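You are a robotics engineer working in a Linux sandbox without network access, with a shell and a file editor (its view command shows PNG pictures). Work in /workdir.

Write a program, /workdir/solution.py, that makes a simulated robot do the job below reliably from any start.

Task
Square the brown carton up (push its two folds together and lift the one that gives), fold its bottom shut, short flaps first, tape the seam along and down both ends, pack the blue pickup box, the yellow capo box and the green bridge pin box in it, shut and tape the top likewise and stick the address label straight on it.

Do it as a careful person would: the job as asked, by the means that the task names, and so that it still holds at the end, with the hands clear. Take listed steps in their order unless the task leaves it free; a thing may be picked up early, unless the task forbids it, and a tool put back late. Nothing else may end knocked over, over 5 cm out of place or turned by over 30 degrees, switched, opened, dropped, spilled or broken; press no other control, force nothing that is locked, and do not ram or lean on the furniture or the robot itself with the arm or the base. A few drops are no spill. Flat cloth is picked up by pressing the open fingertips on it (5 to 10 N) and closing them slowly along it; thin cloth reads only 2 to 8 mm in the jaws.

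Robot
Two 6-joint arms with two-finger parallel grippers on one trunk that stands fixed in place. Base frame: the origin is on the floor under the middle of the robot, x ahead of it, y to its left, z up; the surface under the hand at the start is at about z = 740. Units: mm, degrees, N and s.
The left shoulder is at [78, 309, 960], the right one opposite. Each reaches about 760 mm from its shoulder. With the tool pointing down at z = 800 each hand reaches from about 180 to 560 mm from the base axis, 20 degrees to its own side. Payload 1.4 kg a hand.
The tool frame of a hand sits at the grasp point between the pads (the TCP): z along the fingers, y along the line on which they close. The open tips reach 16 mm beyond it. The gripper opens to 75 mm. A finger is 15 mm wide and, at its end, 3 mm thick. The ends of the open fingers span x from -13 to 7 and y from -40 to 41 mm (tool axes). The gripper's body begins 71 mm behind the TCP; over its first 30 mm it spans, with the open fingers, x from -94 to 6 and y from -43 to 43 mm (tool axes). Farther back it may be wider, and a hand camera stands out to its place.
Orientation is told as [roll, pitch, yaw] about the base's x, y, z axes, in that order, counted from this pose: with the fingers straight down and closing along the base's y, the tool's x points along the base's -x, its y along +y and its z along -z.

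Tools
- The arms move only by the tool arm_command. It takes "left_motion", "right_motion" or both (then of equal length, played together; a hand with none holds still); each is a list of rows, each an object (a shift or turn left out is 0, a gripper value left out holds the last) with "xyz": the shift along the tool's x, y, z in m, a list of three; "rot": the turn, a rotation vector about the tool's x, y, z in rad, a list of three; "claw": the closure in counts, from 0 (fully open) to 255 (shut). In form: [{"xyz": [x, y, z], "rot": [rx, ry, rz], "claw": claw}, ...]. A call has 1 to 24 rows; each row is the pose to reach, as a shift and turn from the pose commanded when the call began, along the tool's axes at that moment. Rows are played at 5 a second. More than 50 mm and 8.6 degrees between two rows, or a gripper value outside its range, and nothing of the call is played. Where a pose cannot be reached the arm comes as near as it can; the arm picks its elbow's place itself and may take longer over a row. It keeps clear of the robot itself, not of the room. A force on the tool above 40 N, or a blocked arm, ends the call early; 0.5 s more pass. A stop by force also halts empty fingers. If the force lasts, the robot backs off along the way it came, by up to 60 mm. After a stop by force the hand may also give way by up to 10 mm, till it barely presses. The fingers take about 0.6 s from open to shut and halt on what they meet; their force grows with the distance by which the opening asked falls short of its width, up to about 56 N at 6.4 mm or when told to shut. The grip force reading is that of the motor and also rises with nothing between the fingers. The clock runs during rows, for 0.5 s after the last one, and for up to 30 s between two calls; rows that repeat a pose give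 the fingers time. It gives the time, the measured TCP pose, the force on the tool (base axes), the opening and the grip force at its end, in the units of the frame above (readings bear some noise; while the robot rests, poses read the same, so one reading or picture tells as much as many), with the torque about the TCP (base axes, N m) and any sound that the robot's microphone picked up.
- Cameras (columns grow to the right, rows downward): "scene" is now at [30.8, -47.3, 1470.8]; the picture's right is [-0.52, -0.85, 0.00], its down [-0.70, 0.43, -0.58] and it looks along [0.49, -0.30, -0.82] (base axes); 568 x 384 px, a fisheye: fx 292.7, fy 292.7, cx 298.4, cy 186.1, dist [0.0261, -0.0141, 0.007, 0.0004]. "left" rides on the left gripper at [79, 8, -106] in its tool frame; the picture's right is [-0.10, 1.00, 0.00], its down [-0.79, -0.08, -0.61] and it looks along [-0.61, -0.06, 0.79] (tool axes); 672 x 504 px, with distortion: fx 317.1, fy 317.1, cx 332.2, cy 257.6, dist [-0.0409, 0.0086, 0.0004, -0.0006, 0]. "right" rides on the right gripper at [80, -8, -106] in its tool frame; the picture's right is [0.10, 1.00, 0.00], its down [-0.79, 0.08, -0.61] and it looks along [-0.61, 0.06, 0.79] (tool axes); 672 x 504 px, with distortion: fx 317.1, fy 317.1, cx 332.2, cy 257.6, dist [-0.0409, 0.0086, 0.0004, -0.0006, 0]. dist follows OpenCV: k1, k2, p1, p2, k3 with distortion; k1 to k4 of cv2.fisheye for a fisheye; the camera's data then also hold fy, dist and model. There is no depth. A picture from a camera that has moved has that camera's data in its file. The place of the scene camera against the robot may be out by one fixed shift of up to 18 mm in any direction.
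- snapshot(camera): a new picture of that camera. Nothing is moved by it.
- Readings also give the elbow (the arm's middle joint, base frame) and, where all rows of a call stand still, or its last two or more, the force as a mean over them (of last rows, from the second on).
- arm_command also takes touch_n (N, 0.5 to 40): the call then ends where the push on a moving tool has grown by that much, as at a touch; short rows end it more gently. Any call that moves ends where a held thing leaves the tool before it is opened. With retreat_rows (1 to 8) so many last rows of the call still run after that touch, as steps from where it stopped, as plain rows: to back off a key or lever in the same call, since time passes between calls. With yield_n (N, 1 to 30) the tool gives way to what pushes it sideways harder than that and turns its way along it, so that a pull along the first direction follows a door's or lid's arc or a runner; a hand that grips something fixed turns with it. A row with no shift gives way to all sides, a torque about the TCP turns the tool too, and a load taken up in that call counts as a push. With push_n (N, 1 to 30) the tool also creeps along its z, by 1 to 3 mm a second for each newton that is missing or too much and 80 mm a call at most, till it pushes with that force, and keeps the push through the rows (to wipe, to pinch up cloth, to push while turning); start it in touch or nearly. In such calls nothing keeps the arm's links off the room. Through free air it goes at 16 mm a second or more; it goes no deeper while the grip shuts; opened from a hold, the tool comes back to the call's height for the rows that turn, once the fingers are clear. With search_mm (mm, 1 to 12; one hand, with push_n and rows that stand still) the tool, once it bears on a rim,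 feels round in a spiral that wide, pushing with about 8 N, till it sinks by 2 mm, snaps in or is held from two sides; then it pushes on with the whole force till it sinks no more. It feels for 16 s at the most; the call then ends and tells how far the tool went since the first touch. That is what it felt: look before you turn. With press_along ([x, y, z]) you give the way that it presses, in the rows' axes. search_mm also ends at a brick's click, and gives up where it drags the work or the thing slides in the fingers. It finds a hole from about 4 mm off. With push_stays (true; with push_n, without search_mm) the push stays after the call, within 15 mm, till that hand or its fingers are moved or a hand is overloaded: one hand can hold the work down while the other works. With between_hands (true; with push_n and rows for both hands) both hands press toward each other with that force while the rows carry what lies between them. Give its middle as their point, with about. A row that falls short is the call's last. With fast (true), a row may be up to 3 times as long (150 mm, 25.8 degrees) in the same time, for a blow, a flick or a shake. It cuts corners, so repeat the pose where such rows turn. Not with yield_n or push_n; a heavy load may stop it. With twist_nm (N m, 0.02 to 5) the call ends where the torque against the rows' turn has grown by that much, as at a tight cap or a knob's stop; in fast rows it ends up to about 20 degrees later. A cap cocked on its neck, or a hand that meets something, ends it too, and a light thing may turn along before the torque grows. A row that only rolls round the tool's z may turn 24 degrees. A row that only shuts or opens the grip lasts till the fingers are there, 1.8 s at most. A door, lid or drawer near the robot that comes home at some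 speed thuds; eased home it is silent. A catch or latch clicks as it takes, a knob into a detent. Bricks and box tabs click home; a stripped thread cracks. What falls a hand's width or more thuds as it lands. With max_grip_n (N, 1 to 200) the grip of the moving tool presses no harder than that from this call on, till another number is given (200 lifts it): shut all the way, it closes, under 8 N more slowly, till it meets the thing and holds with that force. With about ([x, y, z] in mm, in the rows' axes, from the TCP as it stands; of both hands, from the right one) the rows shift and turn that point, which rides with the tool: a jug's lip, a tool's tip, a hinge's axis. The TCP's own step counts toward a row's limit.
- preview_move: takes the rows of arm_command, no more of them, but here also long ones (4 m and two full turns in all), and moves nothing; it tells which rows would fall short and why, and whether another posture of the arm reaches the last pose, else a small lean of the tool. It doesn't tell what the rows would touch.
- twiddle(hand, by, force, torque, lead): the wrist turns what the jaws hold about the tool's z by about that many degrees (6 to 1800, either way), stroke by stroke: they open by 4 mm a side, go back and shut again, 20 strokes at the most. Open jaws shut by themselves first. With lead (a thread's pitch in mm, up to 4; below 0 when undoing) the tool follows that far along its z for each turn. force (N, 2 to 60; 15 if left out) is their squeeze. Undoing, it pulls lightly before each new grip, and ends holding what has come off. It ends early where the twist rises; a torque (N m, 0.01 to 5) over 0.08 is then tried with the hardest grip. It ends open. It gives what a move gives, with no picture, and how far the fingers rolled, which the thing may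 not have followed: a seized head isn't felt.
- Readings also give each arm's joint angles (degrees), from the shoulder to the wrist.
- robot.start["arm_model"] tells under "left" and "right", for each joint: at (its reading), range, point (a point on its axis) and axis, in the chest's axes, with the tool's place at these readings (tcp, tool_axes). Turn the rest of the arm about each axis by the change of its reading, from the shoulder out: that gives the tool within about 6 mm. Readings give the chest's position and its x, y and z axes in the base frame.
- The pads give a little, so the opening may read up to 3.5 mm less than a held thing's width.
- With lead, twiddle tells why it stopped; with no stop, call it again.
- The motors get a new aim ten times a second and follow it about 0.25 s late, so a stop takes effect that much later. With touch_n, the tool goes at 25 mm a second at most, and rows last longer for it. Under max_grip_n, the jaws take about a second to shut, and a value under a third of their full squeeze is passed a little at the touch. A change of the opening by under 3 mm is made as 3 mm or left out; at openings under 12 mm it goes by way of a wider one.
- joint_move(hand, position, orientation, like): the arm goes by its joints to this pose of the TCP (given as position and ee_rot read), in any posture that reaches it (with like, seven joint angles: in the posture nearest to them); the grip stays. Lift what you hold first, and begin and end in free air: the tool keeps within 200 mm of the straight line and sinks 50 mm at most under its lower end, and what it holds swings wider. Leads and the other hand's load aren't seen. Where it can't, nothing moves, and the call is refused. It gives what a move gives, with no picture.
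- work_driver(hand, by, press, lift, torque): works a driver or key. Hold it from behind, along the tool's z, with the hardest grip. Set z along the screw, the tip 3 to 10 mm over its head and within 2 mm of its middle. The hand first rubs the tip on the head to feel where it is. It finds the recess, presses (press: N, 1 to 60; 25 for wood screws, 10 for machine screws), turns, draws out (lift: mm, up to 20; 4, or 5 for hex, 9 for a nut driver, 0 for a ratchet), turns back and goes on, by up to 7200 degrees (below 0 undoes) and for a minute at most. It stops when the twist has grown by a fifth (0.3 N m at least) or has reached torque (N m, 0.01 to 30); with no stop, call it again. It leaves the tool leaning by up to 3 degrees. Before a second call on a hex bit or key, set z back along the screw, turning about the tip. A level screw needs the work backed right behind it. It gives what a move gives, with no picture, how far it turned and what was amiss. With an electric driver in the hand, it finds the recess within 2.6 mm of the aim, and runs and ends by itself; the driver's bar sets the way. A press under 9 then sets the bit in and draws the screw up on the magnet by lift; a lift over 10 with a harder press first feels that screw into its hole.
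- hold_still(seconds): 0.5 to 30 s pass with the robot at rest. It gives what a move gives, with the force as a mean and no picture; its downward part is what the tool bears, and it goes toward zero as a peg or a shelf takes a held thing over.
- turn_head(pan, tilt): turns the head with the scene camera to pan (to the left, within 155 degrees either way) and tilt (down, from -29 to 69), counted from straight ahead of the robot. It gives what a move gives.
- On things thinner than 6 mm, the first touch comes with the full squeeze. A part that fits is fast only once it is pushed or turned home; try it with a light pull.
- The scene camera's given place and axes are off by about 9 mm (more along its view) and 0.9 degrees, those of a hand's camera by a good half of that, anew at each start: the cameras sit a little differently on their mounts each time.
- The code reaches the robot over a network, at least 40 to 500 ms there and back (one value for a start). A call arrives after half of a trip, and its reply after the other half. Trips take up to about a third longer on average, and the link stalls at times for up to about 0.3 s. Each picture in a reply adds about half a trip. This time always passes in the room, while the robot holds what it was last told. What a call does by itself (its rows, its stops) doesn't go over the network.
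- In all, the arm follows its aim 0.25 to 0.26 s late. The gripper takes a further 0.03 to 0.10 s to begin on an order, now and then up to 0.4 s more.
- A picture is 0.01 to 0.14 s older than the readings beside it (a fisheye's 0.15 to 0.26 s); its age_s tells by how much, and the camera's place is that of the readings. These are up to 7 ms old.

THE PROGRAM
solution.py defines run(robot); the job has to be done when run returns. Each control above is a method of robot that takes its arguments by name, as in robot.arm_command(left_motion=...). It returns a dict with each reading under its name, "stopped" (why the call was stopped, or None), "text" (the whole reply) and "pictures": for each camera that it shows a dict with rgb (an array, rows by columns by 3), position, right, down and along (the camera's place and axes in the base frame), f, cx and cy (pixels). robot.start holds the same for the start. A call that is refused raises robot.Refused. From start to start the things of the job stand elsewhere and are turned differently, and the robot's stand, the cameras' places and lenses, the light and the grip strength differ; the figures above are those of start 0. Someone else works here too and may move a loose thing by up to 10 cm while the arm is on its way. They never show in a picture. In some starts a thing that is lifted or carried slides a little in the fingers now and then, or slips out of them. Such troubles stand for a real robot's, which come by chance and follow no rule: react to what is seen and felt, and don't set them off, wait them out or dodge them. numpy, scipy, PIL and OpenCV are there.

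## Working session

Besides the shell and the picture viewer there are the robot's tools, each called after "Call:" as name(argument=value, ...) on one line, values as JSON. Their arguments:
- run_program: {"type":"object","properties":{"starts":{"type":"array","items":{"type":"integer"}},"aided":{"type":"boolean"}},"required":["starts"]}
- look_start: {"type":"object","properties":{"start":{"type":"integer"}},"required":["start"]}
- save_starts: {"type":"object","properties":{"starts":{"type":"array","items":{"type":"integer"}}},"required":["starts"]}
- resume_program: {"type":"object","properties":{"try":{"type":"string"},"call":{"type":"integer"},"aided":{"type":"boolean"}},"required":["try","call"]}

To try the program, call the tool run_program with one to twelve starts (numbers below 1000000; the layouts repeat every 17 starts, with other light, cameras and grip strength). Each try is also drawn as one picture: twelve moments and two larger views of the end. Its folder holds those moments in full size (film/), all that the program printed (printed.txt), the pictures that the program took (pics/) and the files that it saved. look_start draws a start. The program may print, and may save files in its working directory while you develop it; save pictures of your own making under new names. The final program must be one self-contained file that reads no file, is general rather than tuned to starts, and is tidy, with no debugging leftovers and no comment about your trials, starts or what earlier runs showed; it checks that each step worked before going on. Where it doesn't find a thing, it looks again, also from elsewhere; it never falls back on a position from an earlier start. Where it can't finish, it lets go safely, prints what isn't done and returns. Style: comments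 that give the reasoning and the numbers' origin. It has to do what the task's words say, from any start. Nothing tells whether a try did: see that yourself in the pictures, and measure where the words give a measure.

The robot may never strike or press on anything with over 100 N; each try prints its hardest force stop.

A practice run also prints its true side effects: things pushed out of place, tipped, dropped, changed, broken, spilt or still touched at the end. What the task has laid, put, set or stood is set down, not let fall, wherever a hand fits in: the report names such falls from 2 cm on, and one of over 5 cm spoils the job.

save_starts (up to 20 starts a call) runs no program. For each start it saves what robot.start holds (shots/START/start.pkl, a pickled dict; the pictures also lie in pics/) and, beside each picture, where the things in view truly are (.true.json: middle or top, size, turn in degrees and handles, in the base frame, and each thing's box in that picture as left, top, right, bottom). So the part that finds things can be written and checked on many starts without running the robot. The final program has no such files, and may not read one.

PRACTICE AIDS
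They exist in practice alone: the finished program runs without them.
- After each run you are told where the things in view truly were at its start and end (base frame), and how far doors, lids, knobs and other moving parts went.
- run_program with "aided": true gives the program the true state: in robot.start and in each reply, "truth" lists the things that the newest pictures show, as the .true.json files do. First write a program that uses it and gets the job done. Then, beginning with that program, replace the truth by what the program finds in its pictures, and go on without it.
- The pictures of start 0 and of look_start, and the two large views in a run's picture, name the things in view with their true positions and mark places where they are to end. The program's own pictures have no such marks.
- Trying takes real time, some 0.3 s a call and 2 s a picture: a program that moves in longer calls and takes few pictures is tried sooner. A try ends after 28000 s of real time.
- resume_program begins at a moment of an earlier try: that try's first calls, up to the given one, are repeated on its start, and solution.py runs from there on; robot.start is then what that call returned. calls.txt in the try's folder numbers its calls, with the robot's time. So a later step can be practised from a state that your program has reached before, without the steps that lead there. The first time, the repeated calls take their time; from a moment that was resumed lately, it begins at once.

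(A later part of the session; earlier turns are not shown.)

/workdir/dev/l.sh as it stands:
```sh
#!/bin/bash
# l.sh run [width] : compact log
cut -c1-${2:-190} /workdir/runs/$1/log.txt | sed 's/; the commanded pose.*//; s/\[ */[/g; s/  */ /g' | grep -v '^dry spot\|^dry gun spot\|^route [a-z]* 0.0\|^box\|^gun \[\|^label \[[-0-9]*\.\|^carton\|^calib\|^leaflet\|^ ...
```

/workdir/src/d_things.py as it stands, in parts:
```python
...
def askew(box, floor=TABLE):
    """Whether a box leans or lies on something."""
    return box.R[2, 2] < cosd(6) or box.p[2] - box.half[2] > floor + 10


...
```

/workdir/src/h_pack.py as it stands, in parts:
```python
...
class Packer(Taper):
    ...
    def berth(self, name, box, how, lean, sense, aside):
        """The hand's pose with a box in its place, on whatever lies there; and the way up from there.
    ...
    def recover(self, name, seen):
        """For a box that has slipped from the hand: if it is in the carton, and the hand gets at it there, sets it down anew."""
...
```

```bash
cd /workdir; cp -r src bak/src_114
cat src/e_bench.py; cat dev/devlib.py
```

```text
# ------------------------------------------------------- the robot at its bench

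STATION = 816.0     # from the station's left border to its right one
# Rounds of looks for things that have gone missing: the hand, its camera's place, and the point to look at.
SEARCH = ((("left", (330, 160, 1130), (500, 20, 760)), ("right", (350, -480, 1120), (480, -440, 760))),
          (("right", (330, -560, 1120), (400, -640, 760)), ("left", (270, 60, 1120), (330, 0, 760))),
          (("right", (430, -520, 1100), (600, -520, 760)), ("left", (420, 120, 1100), (600, 60, 760))))


def stowed(arm):
    """A pose beside the trunk, from which the arm hides nothing of the table."""
    return Pose([90, -560 * arm.side, 950], rpy(0, 0, -120 if arm.side > 0 else 85))


def lookout(arm):
    """A pose from which a hand's camera sees the carton from its side, and the head's camera sees past the arm."""
    sight = ((200, -460, 1070), (430, -260, 930), -20) if arm.side > 0 else ((200, 220, 1120), (430, -160, 880), -60)
    return aimed(*sight, arm)


def is_at(arm, refuge):
    return max(arm.goal.apart(refuge(arm))) < 15


def leaning(toward, by, camera):
    """Tool axes with the fingers leaning from straight down, and the camera on the given side."""
    return axes(sind(by) * unit(toward) - cosd(by) * Z, np.asarray(camera, float))


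def touching(spot, inward, R):
    """The pose at which the foremost edge of the shut fingertips meets a face at this spot."""
    return tip_at(spot - (abs(inward @ R[:, :2]) @ [7.5, 3]) * inward, R)


def poking(spot, way, R, width=0):
    """The pose at which the fingertips' foremost corner, going this way, is at the spot."""
    return tip_at(spot - R[:, :2] @ (np.sign(way @ R[:, :2]) * [7.5, 3 + width / 2]), R)


def off_place(carton, goal):
    """How far the carton is from the goal, in mm; a degree counts as three."""
    return max(np.linalg.norm((carton.middle - goal.middle)[:2]), 3 * abs(yaw_of(carton.R) - yaw_of(goal.R)))


class Bench:
    """What is known of the things on the table, the looks that keep it true, and moves that keep clear of them."""

    def __init__(self, robot):
        self.body = Body(robot)
        self.left, self.right = self.body.arms
        self.carton = self.expected = None      # as last seen, and as the step under way is to leave it
        self.taped = set()                      # its ends that are
        self.boxes, self.packed = {}, {}        # the boxes on the table; those in the carton, in its axes
        self.gun = self.gun_home = self.held = None     # held: the gun's pose in the right hand, while it is there
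        self.label = self.stuck = None          # the label on its feeder, and on the carton
        self.smoothed = False
        self.feeder = self.leaflet = None
        self.blind_spots = []                   # poses from which a hand did not see what it had come for
        self.failed_grasps = []                 # of a thing that lies awkwardly
        self.dead_ends = []                     # places of the carton at which the step at hand did not come off
        self.eases = {}                         # how well the carton can be taped at the places tried so far
        self.front = self.border = None         # x of the table's edge, y of the station's left border

    def other(self, arm):
        return self.left if arm is self.right else self.right

    def shape(self, arm, width=None):
        return Shape(arm, arm.width if width is None else width, arm.load)

    def things(self, without=()):
        """Blocks for all that stands in the station, other than the carton and what is in it."""
        named = {**self.boxes, "feeder": self.feeder, "leaflet": self.leaflet, "label": self.label and round_label(self.label)}
        blocks = [block for name, block in named.items() if block and name not in without]
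        return blocks + (gun_blocks(self.gun) if self.gun and not self.held and "gun" not in without else [])

    def neighbours(self):
        """Blocks for the stations on both sides: low things from just beyond the borders, and leaflets like ours."""
        sides = ((self.border, 1), (self.border - STATION, -1))
        return ([Block([self.front + 300, y + 230 * out, TABLE + 25], np.eye(3), [600, 400, 50]) for y, out in sides] +
                [Block([self.leaflet.p[0], y + 280 * out, self.leaflet.p[2]], rot_z(-90) @ rot_x(-27), [500, 60, 297]) for y, out in sides])

    def around(self, carton=None, without=(), other=None):
        """The obstacles: the things, the carton (as it is, or as given) and maybe another arm."""
        return Obstacles(self.things(without) + self.neighbours() + (carton or self.carton).blocks(without), other)

    # ---------------------------------------------------------------- moving

    def travel(self, goals, widths=None, exact=True, preferred=()):
        """Takes arms by free ways to their goals, one after the other."""
        for arm, goal in goals.items():
            other = self.other(arm)
            shape = self.shape(arm, max((widths or {}).get(arm, 0), arm.width))

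            def way():
                return route(shape, self.around(other=(self.shape(other), other.goal)), arm.goal, goal, preferred)

            for refuge, idle in ((lookout, other in list(goals)[1:]), (stowed, is_at(other, lookout))):
                if idle and Obstacles([], (self.shape(other), other.goal)).spare(shape, goal) < (-3 if refuge is lookout else 25):
                    self.travel({other: refuge(other)}, exact=False)
            if max(arm.goal.apart(goal)) > 3 or widths:
                arm.trim = np.zeros(6)
                try:
                    rows = way()
                except Trouble:
                    if not is_at(other, lookout):
                        raise
                    self.travel({other: stowed(other)}, exact=False)
                    rows = way()
                self.body.play({arm: rows + rows[-1:]}, widths)
        if exact:
            self.body.settle(*goals)

    def out_first(self):
        """The arms in the order in which they withdraw: a stowed one might else bar the other's way."""
        return sorted(self.body.arms, key=lambda arm: is_at(arm, stowed))

    def approach(self, poses, widths, recheck=None):
        """Brings hands just short of a thing, looks whether it is still there, and corrects them by what is seen.

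        poses is a function that gives each hand's pose from what is known at the time.
        """
        self.travel(poses(), widths, exact=False)
        try:
            (recheck or self.recheck_carton)(self.glance(*poses()))
        except Trouble:
            # If the looks in between lead back to the same pose, the thing is there, and only shows badly from here.
            here = next(iter(poses().values()))
            if not any(max(here.apart(pose)) < 10 for pose in self.blind_spots):
                self.blind_spots.append(here)
                raise
        self.blind_spots = []
        self.body.move(poses(), speed=60)
        self.body.settle(*poses())

    def seize(self, arm, what, least, most, **options):
        """Shuts the jaws, and makes sure by their opening that the thing is between them."""
        self.body.grip({arm: 0}, **options)
        if arm.width > most:
            self.body.grip({arm: 0})
        DEV.note('seize', what, arm.width, self.body.reply[arm.name + '_grip_force'])  #dev
        if not least <= arm.width <= most:
            raise Trouble(f"the {arm.name} hand has no proper hold of the {what}")

    def draw_nearer(self, name, block, recheck):
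        """Reaches over a thing that is too far off to be taken, hooks the fingertips behind it, and draws it in.

        block is a function that gives its block as last seen. Returns the shift.
        """
        body, box, around, options = self.body, block(), self.around(without=[name]), []
        others = self.things([name]) + self.carton.blocks()

        def hook(by, depth, out, aside, lean, spin):
            """The pose at which the fingers, 8 mm thick, bear on the upper edge of a face, and reach so far past it."""
            box, R = block(), leaning(rot_z(aside) @ out, lean, -out) @ rot_z(spin)
            return tip_at(box.p + (abs(out @ box.R) @ box.half + 8 / cosd(lean) - by) * out + box.half[2] * Z + depth * R[:, 2], R)

        for face, by in itertools.product((0, 90, 180, 270), (100, 70, 40)):
            out = box.R @ rot_z(face) @ X
            if out[0] > 0.55 and min(room_between([Block(box.p - t * by * out, box.R, 2 * box.half)], others) for t in (0.5, 1)) > 6:
                for arm, gap, *how in itertools.product(body.arms, (10, 5), [out], (0, 20, -20), (20, 27, 34, 41, 48), (0, 90, -90)):
                    width = 0 if how[3] else box.half[0 if face % 180 else 1]       # two fingertips side by side keep it straight
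                    options.append((1 - by * out[0] / 80 - gap / 25 + abs(how[1]) / 60 + how[2] / 100 + abs(how[3]) / 300, self.shape(arm, width),
                                    [(hook(*step, *how), around) for step in ((-gap, 16), (-gap, -25), (by, 16))], (arm, width, gap, by, *how)))
        arm, width, gap, by, *how = best_of(options, "reach behind the " + name, -0.7)
        self.approach(lambda: {arm: hook(-gap, -25, *how)}, {arm: width}, recheck)
        body.move({arm: hook(-gap, 16, *how)}, speed=30)
        body.move({arm: [hook(*step, *how) for step in ((by, 16), (by - 10, 10), (by - 10, -25))]}, speed=40)
        return -by * how[0]

    # ---------------------------------------------------------------- looking

    def glance(self, *arms):
        return [self.body.look(name) for name in ("scene", *(arm.name for arm in arms))]

    def look_from(self, arm, eyes, target):
        """A list with a picture of the target from the first of the eyes that the hand's camera gets to, or an empty one."""
        other = self.other(arm)
        shape, around = self.shape(arm), self.around(other=(self.shape(other), other.goal))
        for eye, roll in itertools.product(eyes, (0, 30, -30, 60, -60)):
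            pose = aimed(eye, target, roll, arm)
            if arm.room(pose) > 6 and around.spare(shape, pose) > 20:
                self.travel({arm: pose}, exact=False)
                return [self.body.look(arm.name)]
        return []

    def survey(self):
        """Calibrates the arms and cameras, and finds everything."""
        body = self.body
        body.take(body.robot.turn_head(pan=-15, tilt=55))
        body.play({arm: arm.swing(arm.goal, stowed(arm)) for arm in body.arms})
        views = [body.look("scene")]
        for arm in body.arms:
            for sight in SURVEY[arm.name]:
                pose = aimed(*sight, arm)
                body.play({arm: arm.swing(arm.goal, pose) + [pose]})
                views.append(body.look(arm.name))
            body.play({arm: arm.swing(arm.goal, stowed(arm))})
        spots = calibrate(body, views)
        self.carton = Carton([400, -150, TABLE + CARD], rot_z(-90), 2)
        self.update(views, guess=True)
        # The pictures alone leave the height of it all open by some millimetres; the table settles it.
        heights = [box.p[2] - box.half[2] for box in self.boxes.values()] + [self.carton.lowest - 1]
        error = (np.median(heights) - TABLE) * Z
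        body.head = (body.head[0] - error @ views[0].given.R, body.head[1])
        for arm in body.arms:
            arm.shift = arm.shift - error
            arm.goal = arm.pose
        for view in views:
            view.p = view.p - error
        self.update(views)
        self.leaflet = find_leaflet(spots - error, views)
        self.front, self.border = find_station(views, self.things())
        DEV.surveyed(self, error)  #dev

    def update(self, views, guess=False):
        """Finds all things anew. Returns the names of those that don't show, which are taken to be where they were."""
        carton = find_carton(views, [like for like in (self.carton, self.expected) if like], self.taped, self.things(), guess)
        self.carton, self.expected = carton or self.carton, None if carton else self.expected
        walls, found = self.carton.blocks(), {"carton": carton}
        # The next station's green mat could pass for a box.
        area = AREA if self.border is None else ((self.front, self.border - STATION + 40), (AREA[1][0], self.border + 50))
        for name in BOXES:
            if name not in self.packed:
                found[name] = find_box(views, name, walls + self.things([name]), self.boxes.get(name), TABLE, area)
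                self.boxes.update({name: found[name]} if found[name] else {})
        found["gun"] = find_gun(views, walls + self.things(["gun"]), self.gun)
        self.gun = found["gun"] or self.gun
        self.gun_home = self.gun_home or self.gun
        if 1 in self.taped:
            self.stuck = find_stuck_label(views, self.carton, self.things()) or self.stuck
        if not self.stuck:
            found["label"] = find_label(views, walls + self.things(["feeder", "label"]), self.label)
            self.label = found["label"] or self.label
            self.feeder = self.label and feeder_under(self.label)
        return [name for name, thing in found.items() if not thing]

    def watch(self, thoroughly=False):
        """Steps back and looks at the station from three sides; if that won't do, from more."""
        self.travel({arm: lookout(arm) for arm in self.out_first()}, exact=False)
        self.body.pin_down()
        views = self.glance(*self.body.arms)
        if thoroughly or "carton" in self.update(views) or not (self.gun and self.label and len({*self.boxes, *self.packed}) == len(BOXES)):
            for looks in SEARCH:
                for name, eye, target in looks:
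                    arm = getattr(self, name)
                    views += self.look_from(arm, [np.add(eye, [back, 0, 0]) for back in (0, -50, -100)], target)
                    self.travel({arm: lookout(arm)}, exact=False)
                missing = self.update(views)
                if not missing:
                    break
            if "carton" in missing or not self.gun:
                raise Trouble(f"the {' and the '.join(missing)} can't be seen")
        DEV.watched(self, 'watch')  #dev
        return views

    def recheck_carton(self, views, strict=True):
        """Corrects the carton's place by pictures from close by."""
        hand = self.right.pose
        carried = gun_blocks(Pose(hand.p + hand.R @ self.held.p, hand.R @ self.held.R)) if self.held else []
        carton, share = fit_carton(views, self.carton, self.taped, self.things() + carried, 6)
        shift = np.linalg.norm(carton.middle - self.carton.middle)
        DEV.note('recheck', round(share, 2), carton.middle - self.carton.middle)  #dev
        if share > SURE - 0.1 and shift < 22:
            self.carton = carton
        elif strict:
            raise Trouble("the carton is not where it was")
        DEV.watched(self, 'close')  #dev

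    def spot(self, carton, ys, yaws, hardship=lambda carton: 0, without=()):
        """A free place for the standing carton, near to where the arms work best.

        ys and yaws give that place at 350, 410 and 470 mm from the robot.
        """
        things, places = self.things(["leaflet", *without]), []
        for x, shift, twist in itertools.product(range(345, 500, 12), range(-45, 61, 15), (0, -4, 4, -8, 8)):
            y, yaw = (np.interp(x, (350, 410, 470), values) for values in (ys, yaws))
            places.append((abs(x - 415) / 150 + max(0, 362 - x) / 20 + abs(shift) / 70 + abs(twist) / 20, x, y + shift, yaw + twist))
        best = (np.inf, None)
        for cost, *place in sorted(places):
            if cost < best[0]:
                there = carton.placed(*place)
                cost += sum(max(0, 1.5 - off_place(there, bad) / 25) for bad in self.dead_ends)
                cost += max(0, self.front - 5 - min(there.wall(side).skin()[:, 0].min() for side in there.SIDES)) / 12
            if cost < best[0]:
                cost += max(0, 14 - room_between(there.blocks(), [self.leaflet])) / 5 + max(0, 40 - room_between(there.blocks(), things)) / 35
            if cost < best[0]:
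                best = min(best, (cost + hardship(there), there), key=lambda found: found[0])
        DEV.note('dry spot', round(best[0], 2), brief(best[1], False))  #dev
        return best[1]


import os, time, warnings, base64, traceback
warnings.simplefilter('ignore')
np.set_printoptions(precision=1, suppress=True, linewidth=200)
def I(v): return '[' + ' '.join(f'{x:.0f}' for x in np.round(v) + 0) + ']'
def brief(m, flaps=True):
    return f"{I(m.middle)} y{yaw_of(m.R):.0f} r{m.roll} sq{m.square:.0f} " + ' '.join(f"{k[0][0].upper()}{'BT'[k[1] > 0]}{v:.0f}" for k, v in m.flaps.items() if abs(v) > 2.5 and flaps)
class Dev:
    """development hooks: logging, state saving for resume"""
    def __init__(s):
        s.f = open('log.txt', 'w', buffering=1) if os.path.exists('.link') else None
        s.tr = open('trace.txt', 'w', buffering=1) if s.f else None
        s.n = 0; s.truth = {}; s.states = {}; s.t0 = time.time(); s.gauge = None; s.job = None; s.seen = None; s.stop_at = None; s.aided = False; s.want = False
    def note(s, *a): print(*a, file=s.f)
    def hook(s, robot):
        dev = s
        class Proxy:
            start = robot.start; Refused = robot.Refused
            def __getattr__(p, name):
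                def g(**kw):
                    dev.n += 1; r = getattr(robot, name)(**kw); dev.eat(r); return r
                return g
        s.eat(robot.start); return Proxy()
    def eat(s, r):
        for t in r.get('truth') or []: s.truth[t['name']] = dict(t, n=s.n); s.aided = True
    def moved(s, b, paths):
        r = b.reply
        if s.f: print(s.n, *[f"{a.name[0]} tip {I(a.goal.p + TIP * a.goal.R[:, 2])} err {I(a.pose.p + TIP * a.pose.R[:, 2] - a.goal.p - TIP * a.goal.R[:, 2])} {a.pose.apart(a.goal)[1]:.0f}d want {I(a.goal.force)} F {I(a.force_at(a.pose.p + TIP * a.pose.R[:, 2]))} read {I(r[a.name + '_contact_force'])} w{a.width:.0f} lag{a.told.apart(a.chain(a.q)[2])[0]:.0f} |" for a in paths], file=s.tr)
        if r['stopped']: s.note(s.n, 'STOP', r['stopped'][:110])
        extra = [l for l in r['text'].split('\n') if any(w in l for w in ('thud', 'short', 'clear of', 'snap', 'leant'))]
        if extra: s.note(s.n, 'TEXT', extra)
    def pack(s, job):
        b = job.body; robot, reply = b.robot, b.reply; b.robot = None; b.reply = {k: v for k, v in reply.items() if k not in ('pictures', 'truth')}
        try: return dumps(dict(job=job, gauge=s.gauge, seen=s.seen))
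        finally: b.robot, b.reply = robot, reply
    def step(s, job, name):
        s.note(f'== {s.n} {name} #{job.tries[name]} ({time.time() - s.t0:.0f} s)')
        job.tries[name] -= 1; s.states[s.n] = (name, s.pack(job)); job.tries[name] += 1
        if s.f: pickle.dump(s.states, open('states.pkl', 'wb'))
        if s.stop_at and s.stop_at(job, name): raise SystemExit
    def looked(s, b, cam, r):
        c = r['pictures'][cam]; k = 1 if cam == 'scene' else -1
        cv2.imwrite(f'v{s.n:04d}{cam[0]}.jpg', c['rgb'][::k, ::k, ::-1], [1, 90])
        d = dict(c); d['rgb'] = cv2.imencode('.png', c['rgb'])[1]
        pickle.dump(dict(n=s.n, cam=cam, pic=d, truth=r.get('truth'), state=s.pack(s.job)), open(f'q{s.n:04d}.pkl', 'wb'))
    def chose(s, what, e, score):
        if e == -np.inf: return s.note('choose', what, 'NONE')
        shape, st, ans = s.best; txt = ''
        if e < 0.3:
            k = int(np.argmin([ease(shape, [x]) for x in st])); txt = f'station {k}/{len(st)} ' + why(st[k][1], shape, st[k][0])
        s.note('choose', what, round(e, 2), [x for x in ans if np.isscalar(x)] if isinstance(ans, tuple) else ans, txt)
    def surveyed(s, job, error):
        s.note('survey dz', error[2].round(1), 'front', job.front, 'border', job.border, 'leaflet', I(job.leaflet.p), 'gun', job.gun and I(job.gun.p), 'label', job.label and I(job.label.p), list(job.boxes))
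        if not s.aided: return
        pairs = [(b.p, s.truth[k]['centre']) for k, b in job.boxes.items() if k in s.truth] + [(job.carton.wall('front').p, s.truth['brown carton']['centre'])]
        if job.gun and 'red tape gun' in s.truth: pairs.append((job.gun.p + job.gun.R @ [-141.5, 50.3, 1], s.truth['red tape gun']['centre']))
        a, t = np.array(pairs, float).transpose(1, 0, 2); a0, t0 = a.mean(0), t.mean(0); a, t = a - a0, t - t0
        R = rot_z(atan2d((t[:, 0] * a[:, 1] - t[:, 1] * a[:, 0]).sum(), (t[:, :2] * a[:, :2]).sum())); s.gauge = (R, (a0 - R @ t0) * [1, 1, 0])
        s.note('gauge', (a0 - t0).round(1), round(yaw_of(R), 2), 'res', abs(a - t @ R.T).max(0).round(1))
    def at(s, p): return s.gauge[0] @ np.array(p, float) + s.gauge[1]
    def true_carton(s, like):
        """the carton as the truth has it, in the calibration's frame"""
        fresh = {k[13:]: t for k, t in s.truth.items() if k.startswith('brown carton') and t['n'] >= s.n - 2}
        if len(fresh) < 3: return None
        old = s.seen or like
        a = next((t['now'] if k != 'back wall' else 180 - t['now'] for k, t in fresh.items() if k.endswith('wall')), old.square)
        flaps = {**old.flaps, **{(k.split()[0], 1 if 'top' in k else -1): t['now'] for k, t in fresh.items() if k.endswith('flap')}}
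        def res(x, R):
            m = Carton(x[:3], turn(x[3:]) @ R, a, flaps)
            r = [(m.wall(k.split()[0] if k else 'front') if not k.endswith('flap') else m.flap(k.split()[0], 1 if 'top' in k else -1)).p - s.at(t['centre']) for k, t in fresh.items() if k != 'inside']
            return np.r_[np.ravel(r), x[3:] * 1e-3]
        f, R = min(((least_squares(res, np.r_[c.p, 0, 0, 0], args=(c.R,)), c.R) for c in (like, old)), key=lambda r: r[0].cost)
        m = s.seen = Carton(f.x[:3], turn(f.x[3:]) @ R, a, flaps); m.fresh = [k for k in fresh if k.endswith('flap')]; return m
    def watched(s, job, what, arm=None):
        if arm: return s.note('     ', s.n, what, *[f'{a.name[0]} err {I(a.pose.p - a.goal.p)} F {I(a.force_at(a.pose.p + TIP * a.pose.R[:, 2]))}' for a in job.body.arms if a is arm or a.goal.force.any()])
        c = job.carton; txt = ''
        if s.gauge:
            def off(name, p):
                t = s.truth.get(name); return I(p - s.at(t['centre'])) if t and t['n'] >= s.n - 2 else None
            if what in ('watch', 'close'):
                m = s.true_carton(c)
                if m:
                    bad = [f"{k[0][0].upper()}{'BT'[k[1] > 0]}{v:.0f}" for k, v in m.flaps.items() if abs(v - c.flaps[k]) > 5 and f"{k[0]} {'top' if k[1] > 0 else 'bottom'} flap" in m.fresh]
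                    txt = f'| err {I(c.middle - m.middle)} {I(turn_of(c.R @ m.R.T))} sq{c.square - m.square:.0f} ' + ('TRUE ' + ' '.join(bad) if bad else '')
            elif what == 'gun': txt = f"gun err {off('red tape gun', job.gun.p + job.gun.R @ [-141.5, 50.3, 1])}"
            elif what == 'label': txt = f"label err {off('address label', job.label.p)}"
            elif what in job.boxes or what in job.packed:
                t = s.truth.get(what); txt = f'err {off(what, {**job.boxes, **job.contents()}[what].p)}'
                if what in job.packed and t: txt += f" in carton {I((s.at(t['centre']) - c.middle) @ c.R)} yaw {t['yaw'] - yaw_of(c.R):.0f} tilt {t['tilt']} age {s.n - t['n']}"
        s.note('  ', s.n, what, brief(c) if what in ('watch', 'close') else '', txt)
    def peek(s, job, what):
        if not (s.f and s.aided and s.peeking): return
        job.body.look('scene'); w = [t['now'] if 'back' not in k else 180 - t['now'] for k, t in s.truth.items() if k.startswith('brown carton') and k.endswith('wall') and 'now' in t and t['n'] == s.n]
        s.note('      peek', s.n, what, w[:1], *[I(a.force_at(a.pose.p + TIP * a.pose.R[:, 2])) for a in job.body.arms])
    peeking = False
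    def opening(s, job, push, most): pass
    def rolled(s, job, step):
        R = job.right; e = (R.pose.p + R.pose.R @ job.held.p - R.goal.p - R.goal.R @ job.held.p); w = job.carton.way
        s.note('     ', s.n, 'roll', I(step), 'err', I([e @ w, e @ np.cross(w, Z), e[2]]), 'w', R.width, 'L', I(job.left.pose.p - job.left.goal.p), len(job.body.heard))
    def in_hand(s, job, what):
        job.glance(job.right) if what != 'label' else job.glance(job.left, job.right)
        t = s.truth.get('red tape gun'); R = job.right.pose
        if what == 'label' or not s.gauge or not t or t['n'] < s.n - 1: return s.note('  ', s.n, 'in hand', what, s.truth.get('address label') if what == 'label' else '')
        G = Pose(R.p + R.R @ job.held.p, R.R @ job.held.R)
        s.note('  ', s.n, 'in hand', what, 'centre', I((s.at(t['centre']) - G.p) @ G.R - [-141.5, 50.3, 1]), 'handle', I((s.at(t['handles'][0]) - G.p) @ G.R - [-235, 32, 1]), 'tilt', t['tilt'], round(np.degrees(np.arccos(G.R[2, 2]))), 'w', job.right.width)
def dumps(o):
    import io
    class P(pickle.Pickler):
        def reducer_override(p, x):
            if type(x).__name__ in ('Job', 'Body', 'Arm', 'Pose', 'Block', 'Carton'): return dict, (), None, None, iter([('__class', type(x).__name__), *x.__dict__.items()])
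            return NotImplemented
    f = io.BytesIO(); P(f).dump(o); return f.getvalue()
def loads(b):
    done = {}
    def conv(x):
        if id(x) in done: return done[id(x)]
        if isinstance(x, dict) and '__class' in x:
            o = done[id(x)] = object.__new__(globals()[x['__class']]); o.__dict__.update(dict(eases={}, stuck=None, smoothed=False, failed_grasps=[], dead_ends=[], blind_spots=[], failures=collections.Counter(), hopeless=collections.defaultdict(list)) if x['__class'] == 'Job' else {}); o.__dict__.update({k: conv(v) for k, v in x.items() if k != '__class' and not (k == 'out_of_reach' and isinstance(v, collections.Counter))}); return o
        if type(x) is dict: return {k: conv(v) for k, v in x.items()}
        if type(x) is collections.defaultdict: return collections.defaultdict(list, {k: conv(v) for k, v in x.items()})
        if type(x) in (list, tuple): return type(x)(map(conv, x))
        return x
    raw = pickle.loads(b); return conv(raw)
def why(obs,shape,pose):
    points, radii, room = shape.spheres(pose)
    gap = obs.gaps(points)-radii-shape.want
    b,k=np.unravel_index(gap.argmin(),gap.shape)
    o=f'room {shape.arm.room(pose):.0f} q{I(shape.arm.joints_for(pose))} gap {gap.min():.0f} to {b} {I(obs.p[b])} by {I(shape.balls[k]) if k<len(shape.balls) else k-len(shape.balls)}'
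    told=shape.spheres(pose,True)[0]; deck=(obs.gaps(told,slice(1,2))[0]-np.where(radii==LENS,28,13)-radii).min()
    if deck<5: o+=f' deck {deck:.0f}'
    if obs.other:
        for t in (False,True):
            p,_,room=shape.spheres(pose,t); m,r,its=obs.other[t]; d=cdist(p,m)-r-radii[:,None]-np.maximum(room[:,None],its)
            o+=f' other{int(t)} {d.min():.0f}'
    return o
def overlay(scale=2, most=3, pad=25):
    """crops of the last fit: green = matched, red = not; big = rim"""
    outlines, own, ok, sd = DEV.fitted; ims = []; k = 0; order = np.argsort([-len(o.block) for o in outlines])[:most]
    for i, o in enumerate(outlines):
        good = ok[k:k + len(o.block)]; k += len(o.block)
        if i not in order: continue
        lo = np.maximum(o.pixels.min(0) - pad, 0).astype(int); hi = (o.pixels.max(0) + pad).astype(int)
        im = o.view.rgb[lo[1]:hi[1], lo[0]:hi[0]]; s = min(440 / im.shape[1], 330 / im.shape[0]); im = cv2.resize(im, None, fx=s, fy=s, interpolation=cv2.INTER_CUBIC)
        for p, g, r in zip((o.pixels - lo + .5) * s - .5, good, o.rim): cv2.circle(im, tuple((p * 16).astype(int)), 24 if r else 10, (0, 255, 0) if g else (255, 0, 0), -1, cv2.LINE_AA, 4)
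        if o.view.arm: im = im[::-1, ::-1]
        t = np.zeros((330, 440, 3), np.uint8); t[:im.shape[0], :im.shape[1]] = im[:330, :440]; ims.append(t)
    return np.hstack(ims + [np.zeros((330, 440, 3), np.uint8)] * (most - len(ims)))[..., ::-1]
RESUME = None
DEV = Dev()
def dev_job(robot):
    robot = DEV.hook(robot)
    if RESUME:
        d = loads(base64.b64decode(RESUME[1])); job = DEV.job = d['job']; DEV.n, DEV.gauge, DEV.seen = RESUME[0], d['gauge'], d['seen']
        job.body.robot = robot; job.body.take(robot.start)
    else:
        job = DEV.job = Job(robot); job.survey()
    return job
def dev_run(robot, stop_at=None):
    DEV.stop_at = stop_at
    try:
        job = dev_job(robot); left = job.work(); DEV.note('END', left, DEV.n, round(time.time() - DEV.t0), 'clock', job.body.reply['clock']); print('END', left)
        t = DEV.truth.get('address label')
        if t and DEV.gauge: DEV.note('label', I((DEV.at(t['centre']) - job.carton.middle) @ job.carton.R), 'yaw', t['yaw'] - yaw_of(job.carton.R), t['tilt'], t['size'])
    except SystemExit: DEV.note('END stop')
    except Exception: DEV.note('END crash', traceback.format_exc()); print('crash')
```

```bash
cd /workdir; sed -n 1,140p src/d_things.py; cat tmp/x_boxdrop.py; dev/l.sh 114_start84 170 | tail -60
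```

```text
# ------------------------------------------------------------ finding the things
# Each finder returns what it found, or None. near is where the thing was last; without it, or if the
# thing is no longer there, the whole of the area is searched.

BOXES = {"blue pickup box": (100, 52, 36), "yellow capo box": (95, 48, 28), "green bridge pin box": (70, 42, 26)}
LABEL, LABEL_HEIGHT = (76, 114, 0.2), 75.0
AREA = ((170, -800), (800, 350))    # what the arms reach of the table
SURE = 0.6      # a fit is believed if this share of its rim is seen; true ones have 0.8 or more, false ones 0.4


def yaw_of(R):
    return atan2d(R[1, 0], R[0, 0])


def askew(box, floor=TABLE):
    """Whether a box leans or lies on something."""
    return box.R[2, 2] < cosd(6) or box.p[2] - box.half[2] > floor + 10


def find_box(views, name, others, near=None, floor=TABLE, area=AREA):
    """A box on any of its faces, or else lying askew; x is along its length, and z is up or nearly so."""
    paint, (long, wide, low) = name.split()[0], BOXES[name]
    faces, level, free = ((long, wide, low), (long, low, wide), (wide, low, long)), [7, 7, 14, 2], [8, 8, 12, 7, 10, 8]

    def place(sides, starts, loose):
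        def model(x):
            tilt = turn([*x[4:], 0]) if loose is free else np.eye(3)
            return [Block([x[0], x[1], floor + sides[2] / 2 + x[3]], rot_z(x[2]) @ tilt, sides)]
        x, share = best_fit(model, starts, loose, views, [paint], others, 7, 0.9 if loose is free else 0.8)
        DEV.note('box', name, sides, x, round(share, 2))  #dev
        return share - 0.1 * (loose is free), model(x)[0] if share else None       # a freer fit has to be better to count

    def spots(sides, up):
        return candidates(views, paint, [Block([0, 0, floor + sides[2] / 2 + up], np.eye(3), sides)], *area, np.arange(0, 180, 12), others, 3)

    fits = [(0, None)]
    if near:
        start = [*near.p[:2], yaw_of(near.R), near.p[2] - near.half[2] - floor, *turn_of(rot_z(-yaw_of(near.R)) @ near.R)[:2]]
        fits.append(place(2 * near.half, [start], free) if askew(near, floor) else place(2 * near.half, [[*start[:3], 0]], level))
    gone = fits[-1][0] < SURE
    for sides in faces:
        if max(share for share, _ in fits) < 0.75:
            fits.append(place(sides, ([*spot, 0] for spot in spots(sides, 0)), level))
    for sides in faces[:2] if gone else ():
        if max(share for share, _ in fits) < 0.7:       # propped up at an end or a side, or on top of another box
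            tilts = ((14, 0, 20), (14, 0, -20), (12, 30, 0), (12, -30, 0), (30, 0, 0))
            places = [[*box.p[:2], yaw_of(box.R)] for _, box in fits if box and tuple(2 * box.half) == sides] + spots(sides, 16)[:2]
            fits.append(place(sides, ([*spot, *tilt] for spot in places for tilt in tilts), free))
    share, box = max(fits, key=lambda found: found[0])
    return box if share > SURE else None


def loose_flaps(carton, taped):
    """The flaps that are neither taped down nor under the carton."""
    return [key for key in carton.flaps if key[1] not in taped and carton.flap(*key).p[2] > TABLE + 45]


def fit_carton(views, like, taped, others, wide):
    """The carton near the one given, up to about wide mm and half as many degrees off; and its share."""
    flaps = loose_flaps(like, taped)

    def carton(x):
        bent = Carton(like.p, like.R, x[4], {**like.flaps, **dict(zip(flaps, x[5:]))})
        return bent.set_down(x[:2], rot_z(x[2]) @ rot_x(like.roll), x[3])

    shear = 0.2 if like.square < 8 else 1.0 if taped else 0.6 * wide
    x, share = fit(lambda x: carton(x).blocks(), [*like.middle[:2], yaw_of(like.R), 0, like.square, *map(like.flaps.get, flaps)],
                   [wide, wide, wide / 2.5, 1.5, shear] + [4] * len(flaps), views, ["card"], others, 12)
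    return carton(x), share


def evidence(views, carton, others):
    """How well the carton's edges show. One within it may fail to, where both its sides are lit alike; its rim can't."""
    total = 0.0
    for outline in (Outline(view, carton.blocks(), others, 12) for view in views):
        if len(outline.block):
            seen = outline.edges(["card"], 2, 1)[1][:, 0]
            total += np.where(outline.rim, np.interp(seen, (0.05, 0.3), (-2.5, 1)), np.interp(seen, (0.08, 0.3), (-1, 1))).sum()
    return total


def flap_angle(views, carton, key, others):
    """The angle of a flap at which the carton's edges show best; where little shows, it stays as expected."""
    return max(np.arange(-12.0, 101, 4),
               key=lambda angle: evidence(views, carton.bent({key: angle}), others) - min(abs(angle - carton.flaps[key]) / 4, 10))


def find_carton(views, likes, taped, others, anywhere=False):
    """The carton, in one of the states that are expected, else shifted or rolled over."""
    def refined(like, wide):
        carton, share = fit_carton(views, like, taped, others, wide)
        if share > 0.3:
            for key in loose_flaps(carton, taped):
                if key[1] == carton.upper_end and carton.roll in (UPRIGHT, BOTTOM_UP):
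                    carton = carton.bent({key: flap_angle(views, carton, key, others)})
            carton, share = fit_carton(views, carton, taped, others, 5)
        DEV.note('carton', round(share, 2), carton.middle, carton.roll)  #dev
        return carton, share

    def elsewhere(like):
        skin = (np.vstack([block.skin() for block in like.blocks()]) - like.middle * [1, 1, 0]) @ rot_z(yaw_of(like.R))
        low, high = np.percentile(skin, (5, 92), axis=0)
        plan = [Block((low + high) / 2, np.eye(3), high - low)]
        return [like.placed(*place) for place in candidates(views, "card", plan, (200, -450), (680, 150), np.arange(-135, -30, 9), others, 2)]

    def guesses():
        """Cartons to start from, how far off each may be, and by how much its share must be better to count."""
        if not anywhere:
            yield from ((like, 10, 0) for like in likes)
        yield from ((guess, 10, 0) for like in likes for guess in elsewhere(like))
        yield from ((like, 25, 0) for like in likes)
        last = likes[-1]
        if last.roll == LYING and not taped:
            yield from ((guess, 10, 0.05) for square in (2, 30, 55, 80) for guess in elsewhere(last.folded(square)))
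        if last.square > 50:
            yield from ((guess, 10, 0.15) for roll in (90, 180, 270) for guess in elsewhere(last.placed(0, 0, -90, last.roll + roll)))

    best, merit = None, 0.0
    for guess, wide, doubt in guesses():
        if merit > 0.8 - doubt:
            break
        carton, share = refined(guess, wide)
        if share > SURE and share - doubt > merit:
            best, merit = carton, share - doubt
    if best and taped == {-1} and max(best.flaps[side, 1] for side in best.SIDES) < 25:
        # With its top flaps straight, it has the same outline when it is rolled half round.
        twin = best.bent({(side, 1): 0 for side in best.SIDES}).set_down(best.middle + (FLAP - CARD) * best.R[:, 1], best.R @ rot_x(180))
        twin, _ = fit_carton(views, twin, taped, others, 8)
        best = max(best, twin, key=lambda carton: evidence(views, carton, others))
    return best


def gun_marks(gun):
    """What the fits know of the gun: the top of its roll, hub, knob and roller, and the handle."""
    def at(x, y, z):
        return gun.p + gun.R @ [x, y, z]
    return [Disc(at(*ROLL[:2], 24), gun.R, 53), Disc(at(*ROLL[:2], 24.5), gun.R, 37), Disc(at(*ROLL[:2], 28.5), gun.R, 13.8),
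            Disc(at(1, 0, 24.5), gun.R, ROLLER), Block(at(-228, 33, 0), gun.R, [130, 21, 29])]
def run(robot):
    try:
        job = dev_job(robot); put = job.put; drops = dict(DROPS)
        def put2(arm, pose, up):
            name = job.carried[0]
            if name in drops and up[2] > 100:
                t, side = drops.pop(name)
                job.body.move({arm: pose.shifted(t * up + np.array(side, float))}, speed=70)
                job.body.grip({arm: job.carried[1].half[1] * 2 + 12}); job.body.grip({arm: 0})
                raise Trouble('practice drop of ' + name)
            put(arm, pose, up)
        job.put = put2
        pack = DEV.pack
        def pack2(j):
            del j.put
            try: return pack(j)
            finally: j.put = put2
        DEV.pack = pack2
        DEV.stop_at = lambda j, n: 'top flap' in n
        print(job.work())
    except SystemExit: DEV.note('END stop')
    except Exception: DEV.note('END crash', traceback.format_exc()); print('crash')
seize blue pickup box 57.8 26.1
538 TROUBLE the right hand has no proper hold of the blue pickup box
 554 watch [421 -223 793] y-81 r90 sq87 FB90 FT-3 RB90 BB90 LB90 | err [1 0 1] [0 0 0] sq0 
== 554 place the carton to pack the blue pickup box #1 (113 s)
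 561 close [420 -224 795] y-81 r90 sq88 FB90 FT-3 RB90 BB90 LB90 | err [0 0 2] [0 0 0] sq0 
 575 watch [409 -251 794] y-86 r90 sq87 FB90 FT-4 RB90 BB90 LB90 | err [2 1 1] [0 0 0] sq0 
== 575 pack the blue pickup box #5 (138 s)
 578 blue pickup box err [2 1 -1]
seize blue pickup box 51.6 27.1
 585 close [407 -252 794] y-85 r90 sq87 FB90 FT-3 RB90 BB90 LB90 | err [0 -1 1] [0 0 0] sq0 
above [-0.7 -0.1 0.3]
down [-1.3 -0.1 -0.4]
 596 close [407 -252 794] y-86 r90 sq88 FB90 RB90 BB90 LB90 | err [0 0 1] [0 0 0] sq0 
 596 blue pickup box err [0 1 -1] in carton [-1 -29 -1] yaw 180 tilt 0 age 0
 600 watch [409 -251 793] y-86 r90 sq88 FB90 FT-4 RB90 BB90 LB90 | err [3 1 1] [0 0 0] sq0 
== 600 make room #1 (167 s)
 603 close [407 -252 794] y-86 r90 sq88 FB90 FT-3 RB90 BB90 LB90 | err [0 0 1] [0 0 0] sq0 
 603 blue pickup box err [0 1 -2] in carton [-2 -29 -2] yaw 180 tilt 0 age 0
 609 close [403 -252 794] y-86 r90 sq88 FB90 FT-3 RB90 BB90 LB90 | err [0 0 1] [0 0 0] sq0 
 609 blue pickup box err [-1 0 -3] in carton [1 -29 49] yaw 181 tilt 0 age 0
 613 watch [405 -251 794] y-86 r90 sq88 FB90 FT-4 RB90 BB90 LB90 | err [2 1 1] [0 0 0] sq0 
== 613 pack the yellow capo box #1 (183 s)
 617 yellow capo box err [1 1 1]
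seize yellow capo box 47.0 26.9
 624 close [403 -252 793] y-86 r90 sq88 FB90 FT-4 RB90 BB90 BT3 LB90 | err [1 0 0] [0 0 0] sq0 
630 TEXT ['heard: thud']
631 TROUBLE practice drop of yellow capo box
 647 watch [404 -251 793] y-86 r90 sq87 FB90 FT-4 RB90 BB90 LB90 | err [1 1 1] [0 0 0] sq0 
== 647 pack the yellow capo box #2 (220 s)
 650 close [402 -253 794] y-86 r90 sq88 FB90 FT-3 RB90 BB90 LB90 | err [0 -1 1] [0 0 0] sq0 
 650 yellow capo box err [7 1 2] in carton [-5 -33 -18] yaw 180 tilt 0 age 0
seize yellow capo box 0.3 0.1
654 TROUBLE the right hand has no proper hold of the yellow capo box
 669 watch [404 -251 793] y-86 r90 sq88 FB90 FT-3 RB90 BB90 LB90 | err [2 1 0] [0 0 0] sq0 
== 669 pack the green bridge pin box #1 (245 s)
grasps [(0.0, 'left', (0, 0, 180)), (0.1, 'left', (-10, 0, 180))]
dry left (0, 0, 180) [333. -10. 769.]
 672 green bridge pin box err [-2 0 0]
seize green bridge pin box 40.5 26.8
above [0.8 0.1 0.1]
down [0.2 -0.4 3. ]
 687 watch [405 -251 793] y-86 r90 sq87 FB90 FT-4 RB90 BB90 LB90 | err [2 2 1] [0 0 0] sq-0 
== 687 pack the green bridge pin box #2 (263 s)
 690 green bridge pin box err [0 2 -1]
seize green bridge pin box 40.8 26.8
 702 close [403 -253 793] y-86 r90 sq87 FB90 FT-4 RB90 BB90 LB90 | err [1 -1 0] [0 0 0] sq-0 
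707 TEXT ['heard: thud']
708 TROUBLE practice drop of green bridge pin box
 723 watch [404 -252 793] y-86 r90 sq88 FB90 FT-4 RB90 BB90 LB90 | err [2 1 1] [0 0 0] sq0 
== 723 pack the green bridge pin box #3 (300 s)
 726 close [402 -253 794] y-86 r90 sq88 FB90 RB90 BB90 LB90 | err [0 0 1] [0 0 0] sq0 
 726 green bridge pin box err [-3 8 -19] in carton [-3 -6 -16] yaw -0 tilt 0 age 0
seize green bridge pin box 44.6 25.8
above [-1.2 0.8 -2.5]
down [0.4 -1.8 1. ]
 740 close [402 -252 794] y-86 r90 sq88 FB90 FT-3 RB90 BB90 BT3 LB90 | err [0 1 2] [0 0 0] sq0 
 740 green bridge pin box err [1 3 16] in carton [9 -6 -10] yaw 1 tilt 0 age 0
 744 watch [404 -251 793] y-86 r90 sq88 FB90 FT-4 RB90 BB90 LB90 | err [2 1 1] [0 0 0] sq0 
== 744 fold the right top flap #1 (324 s)
END stop
```

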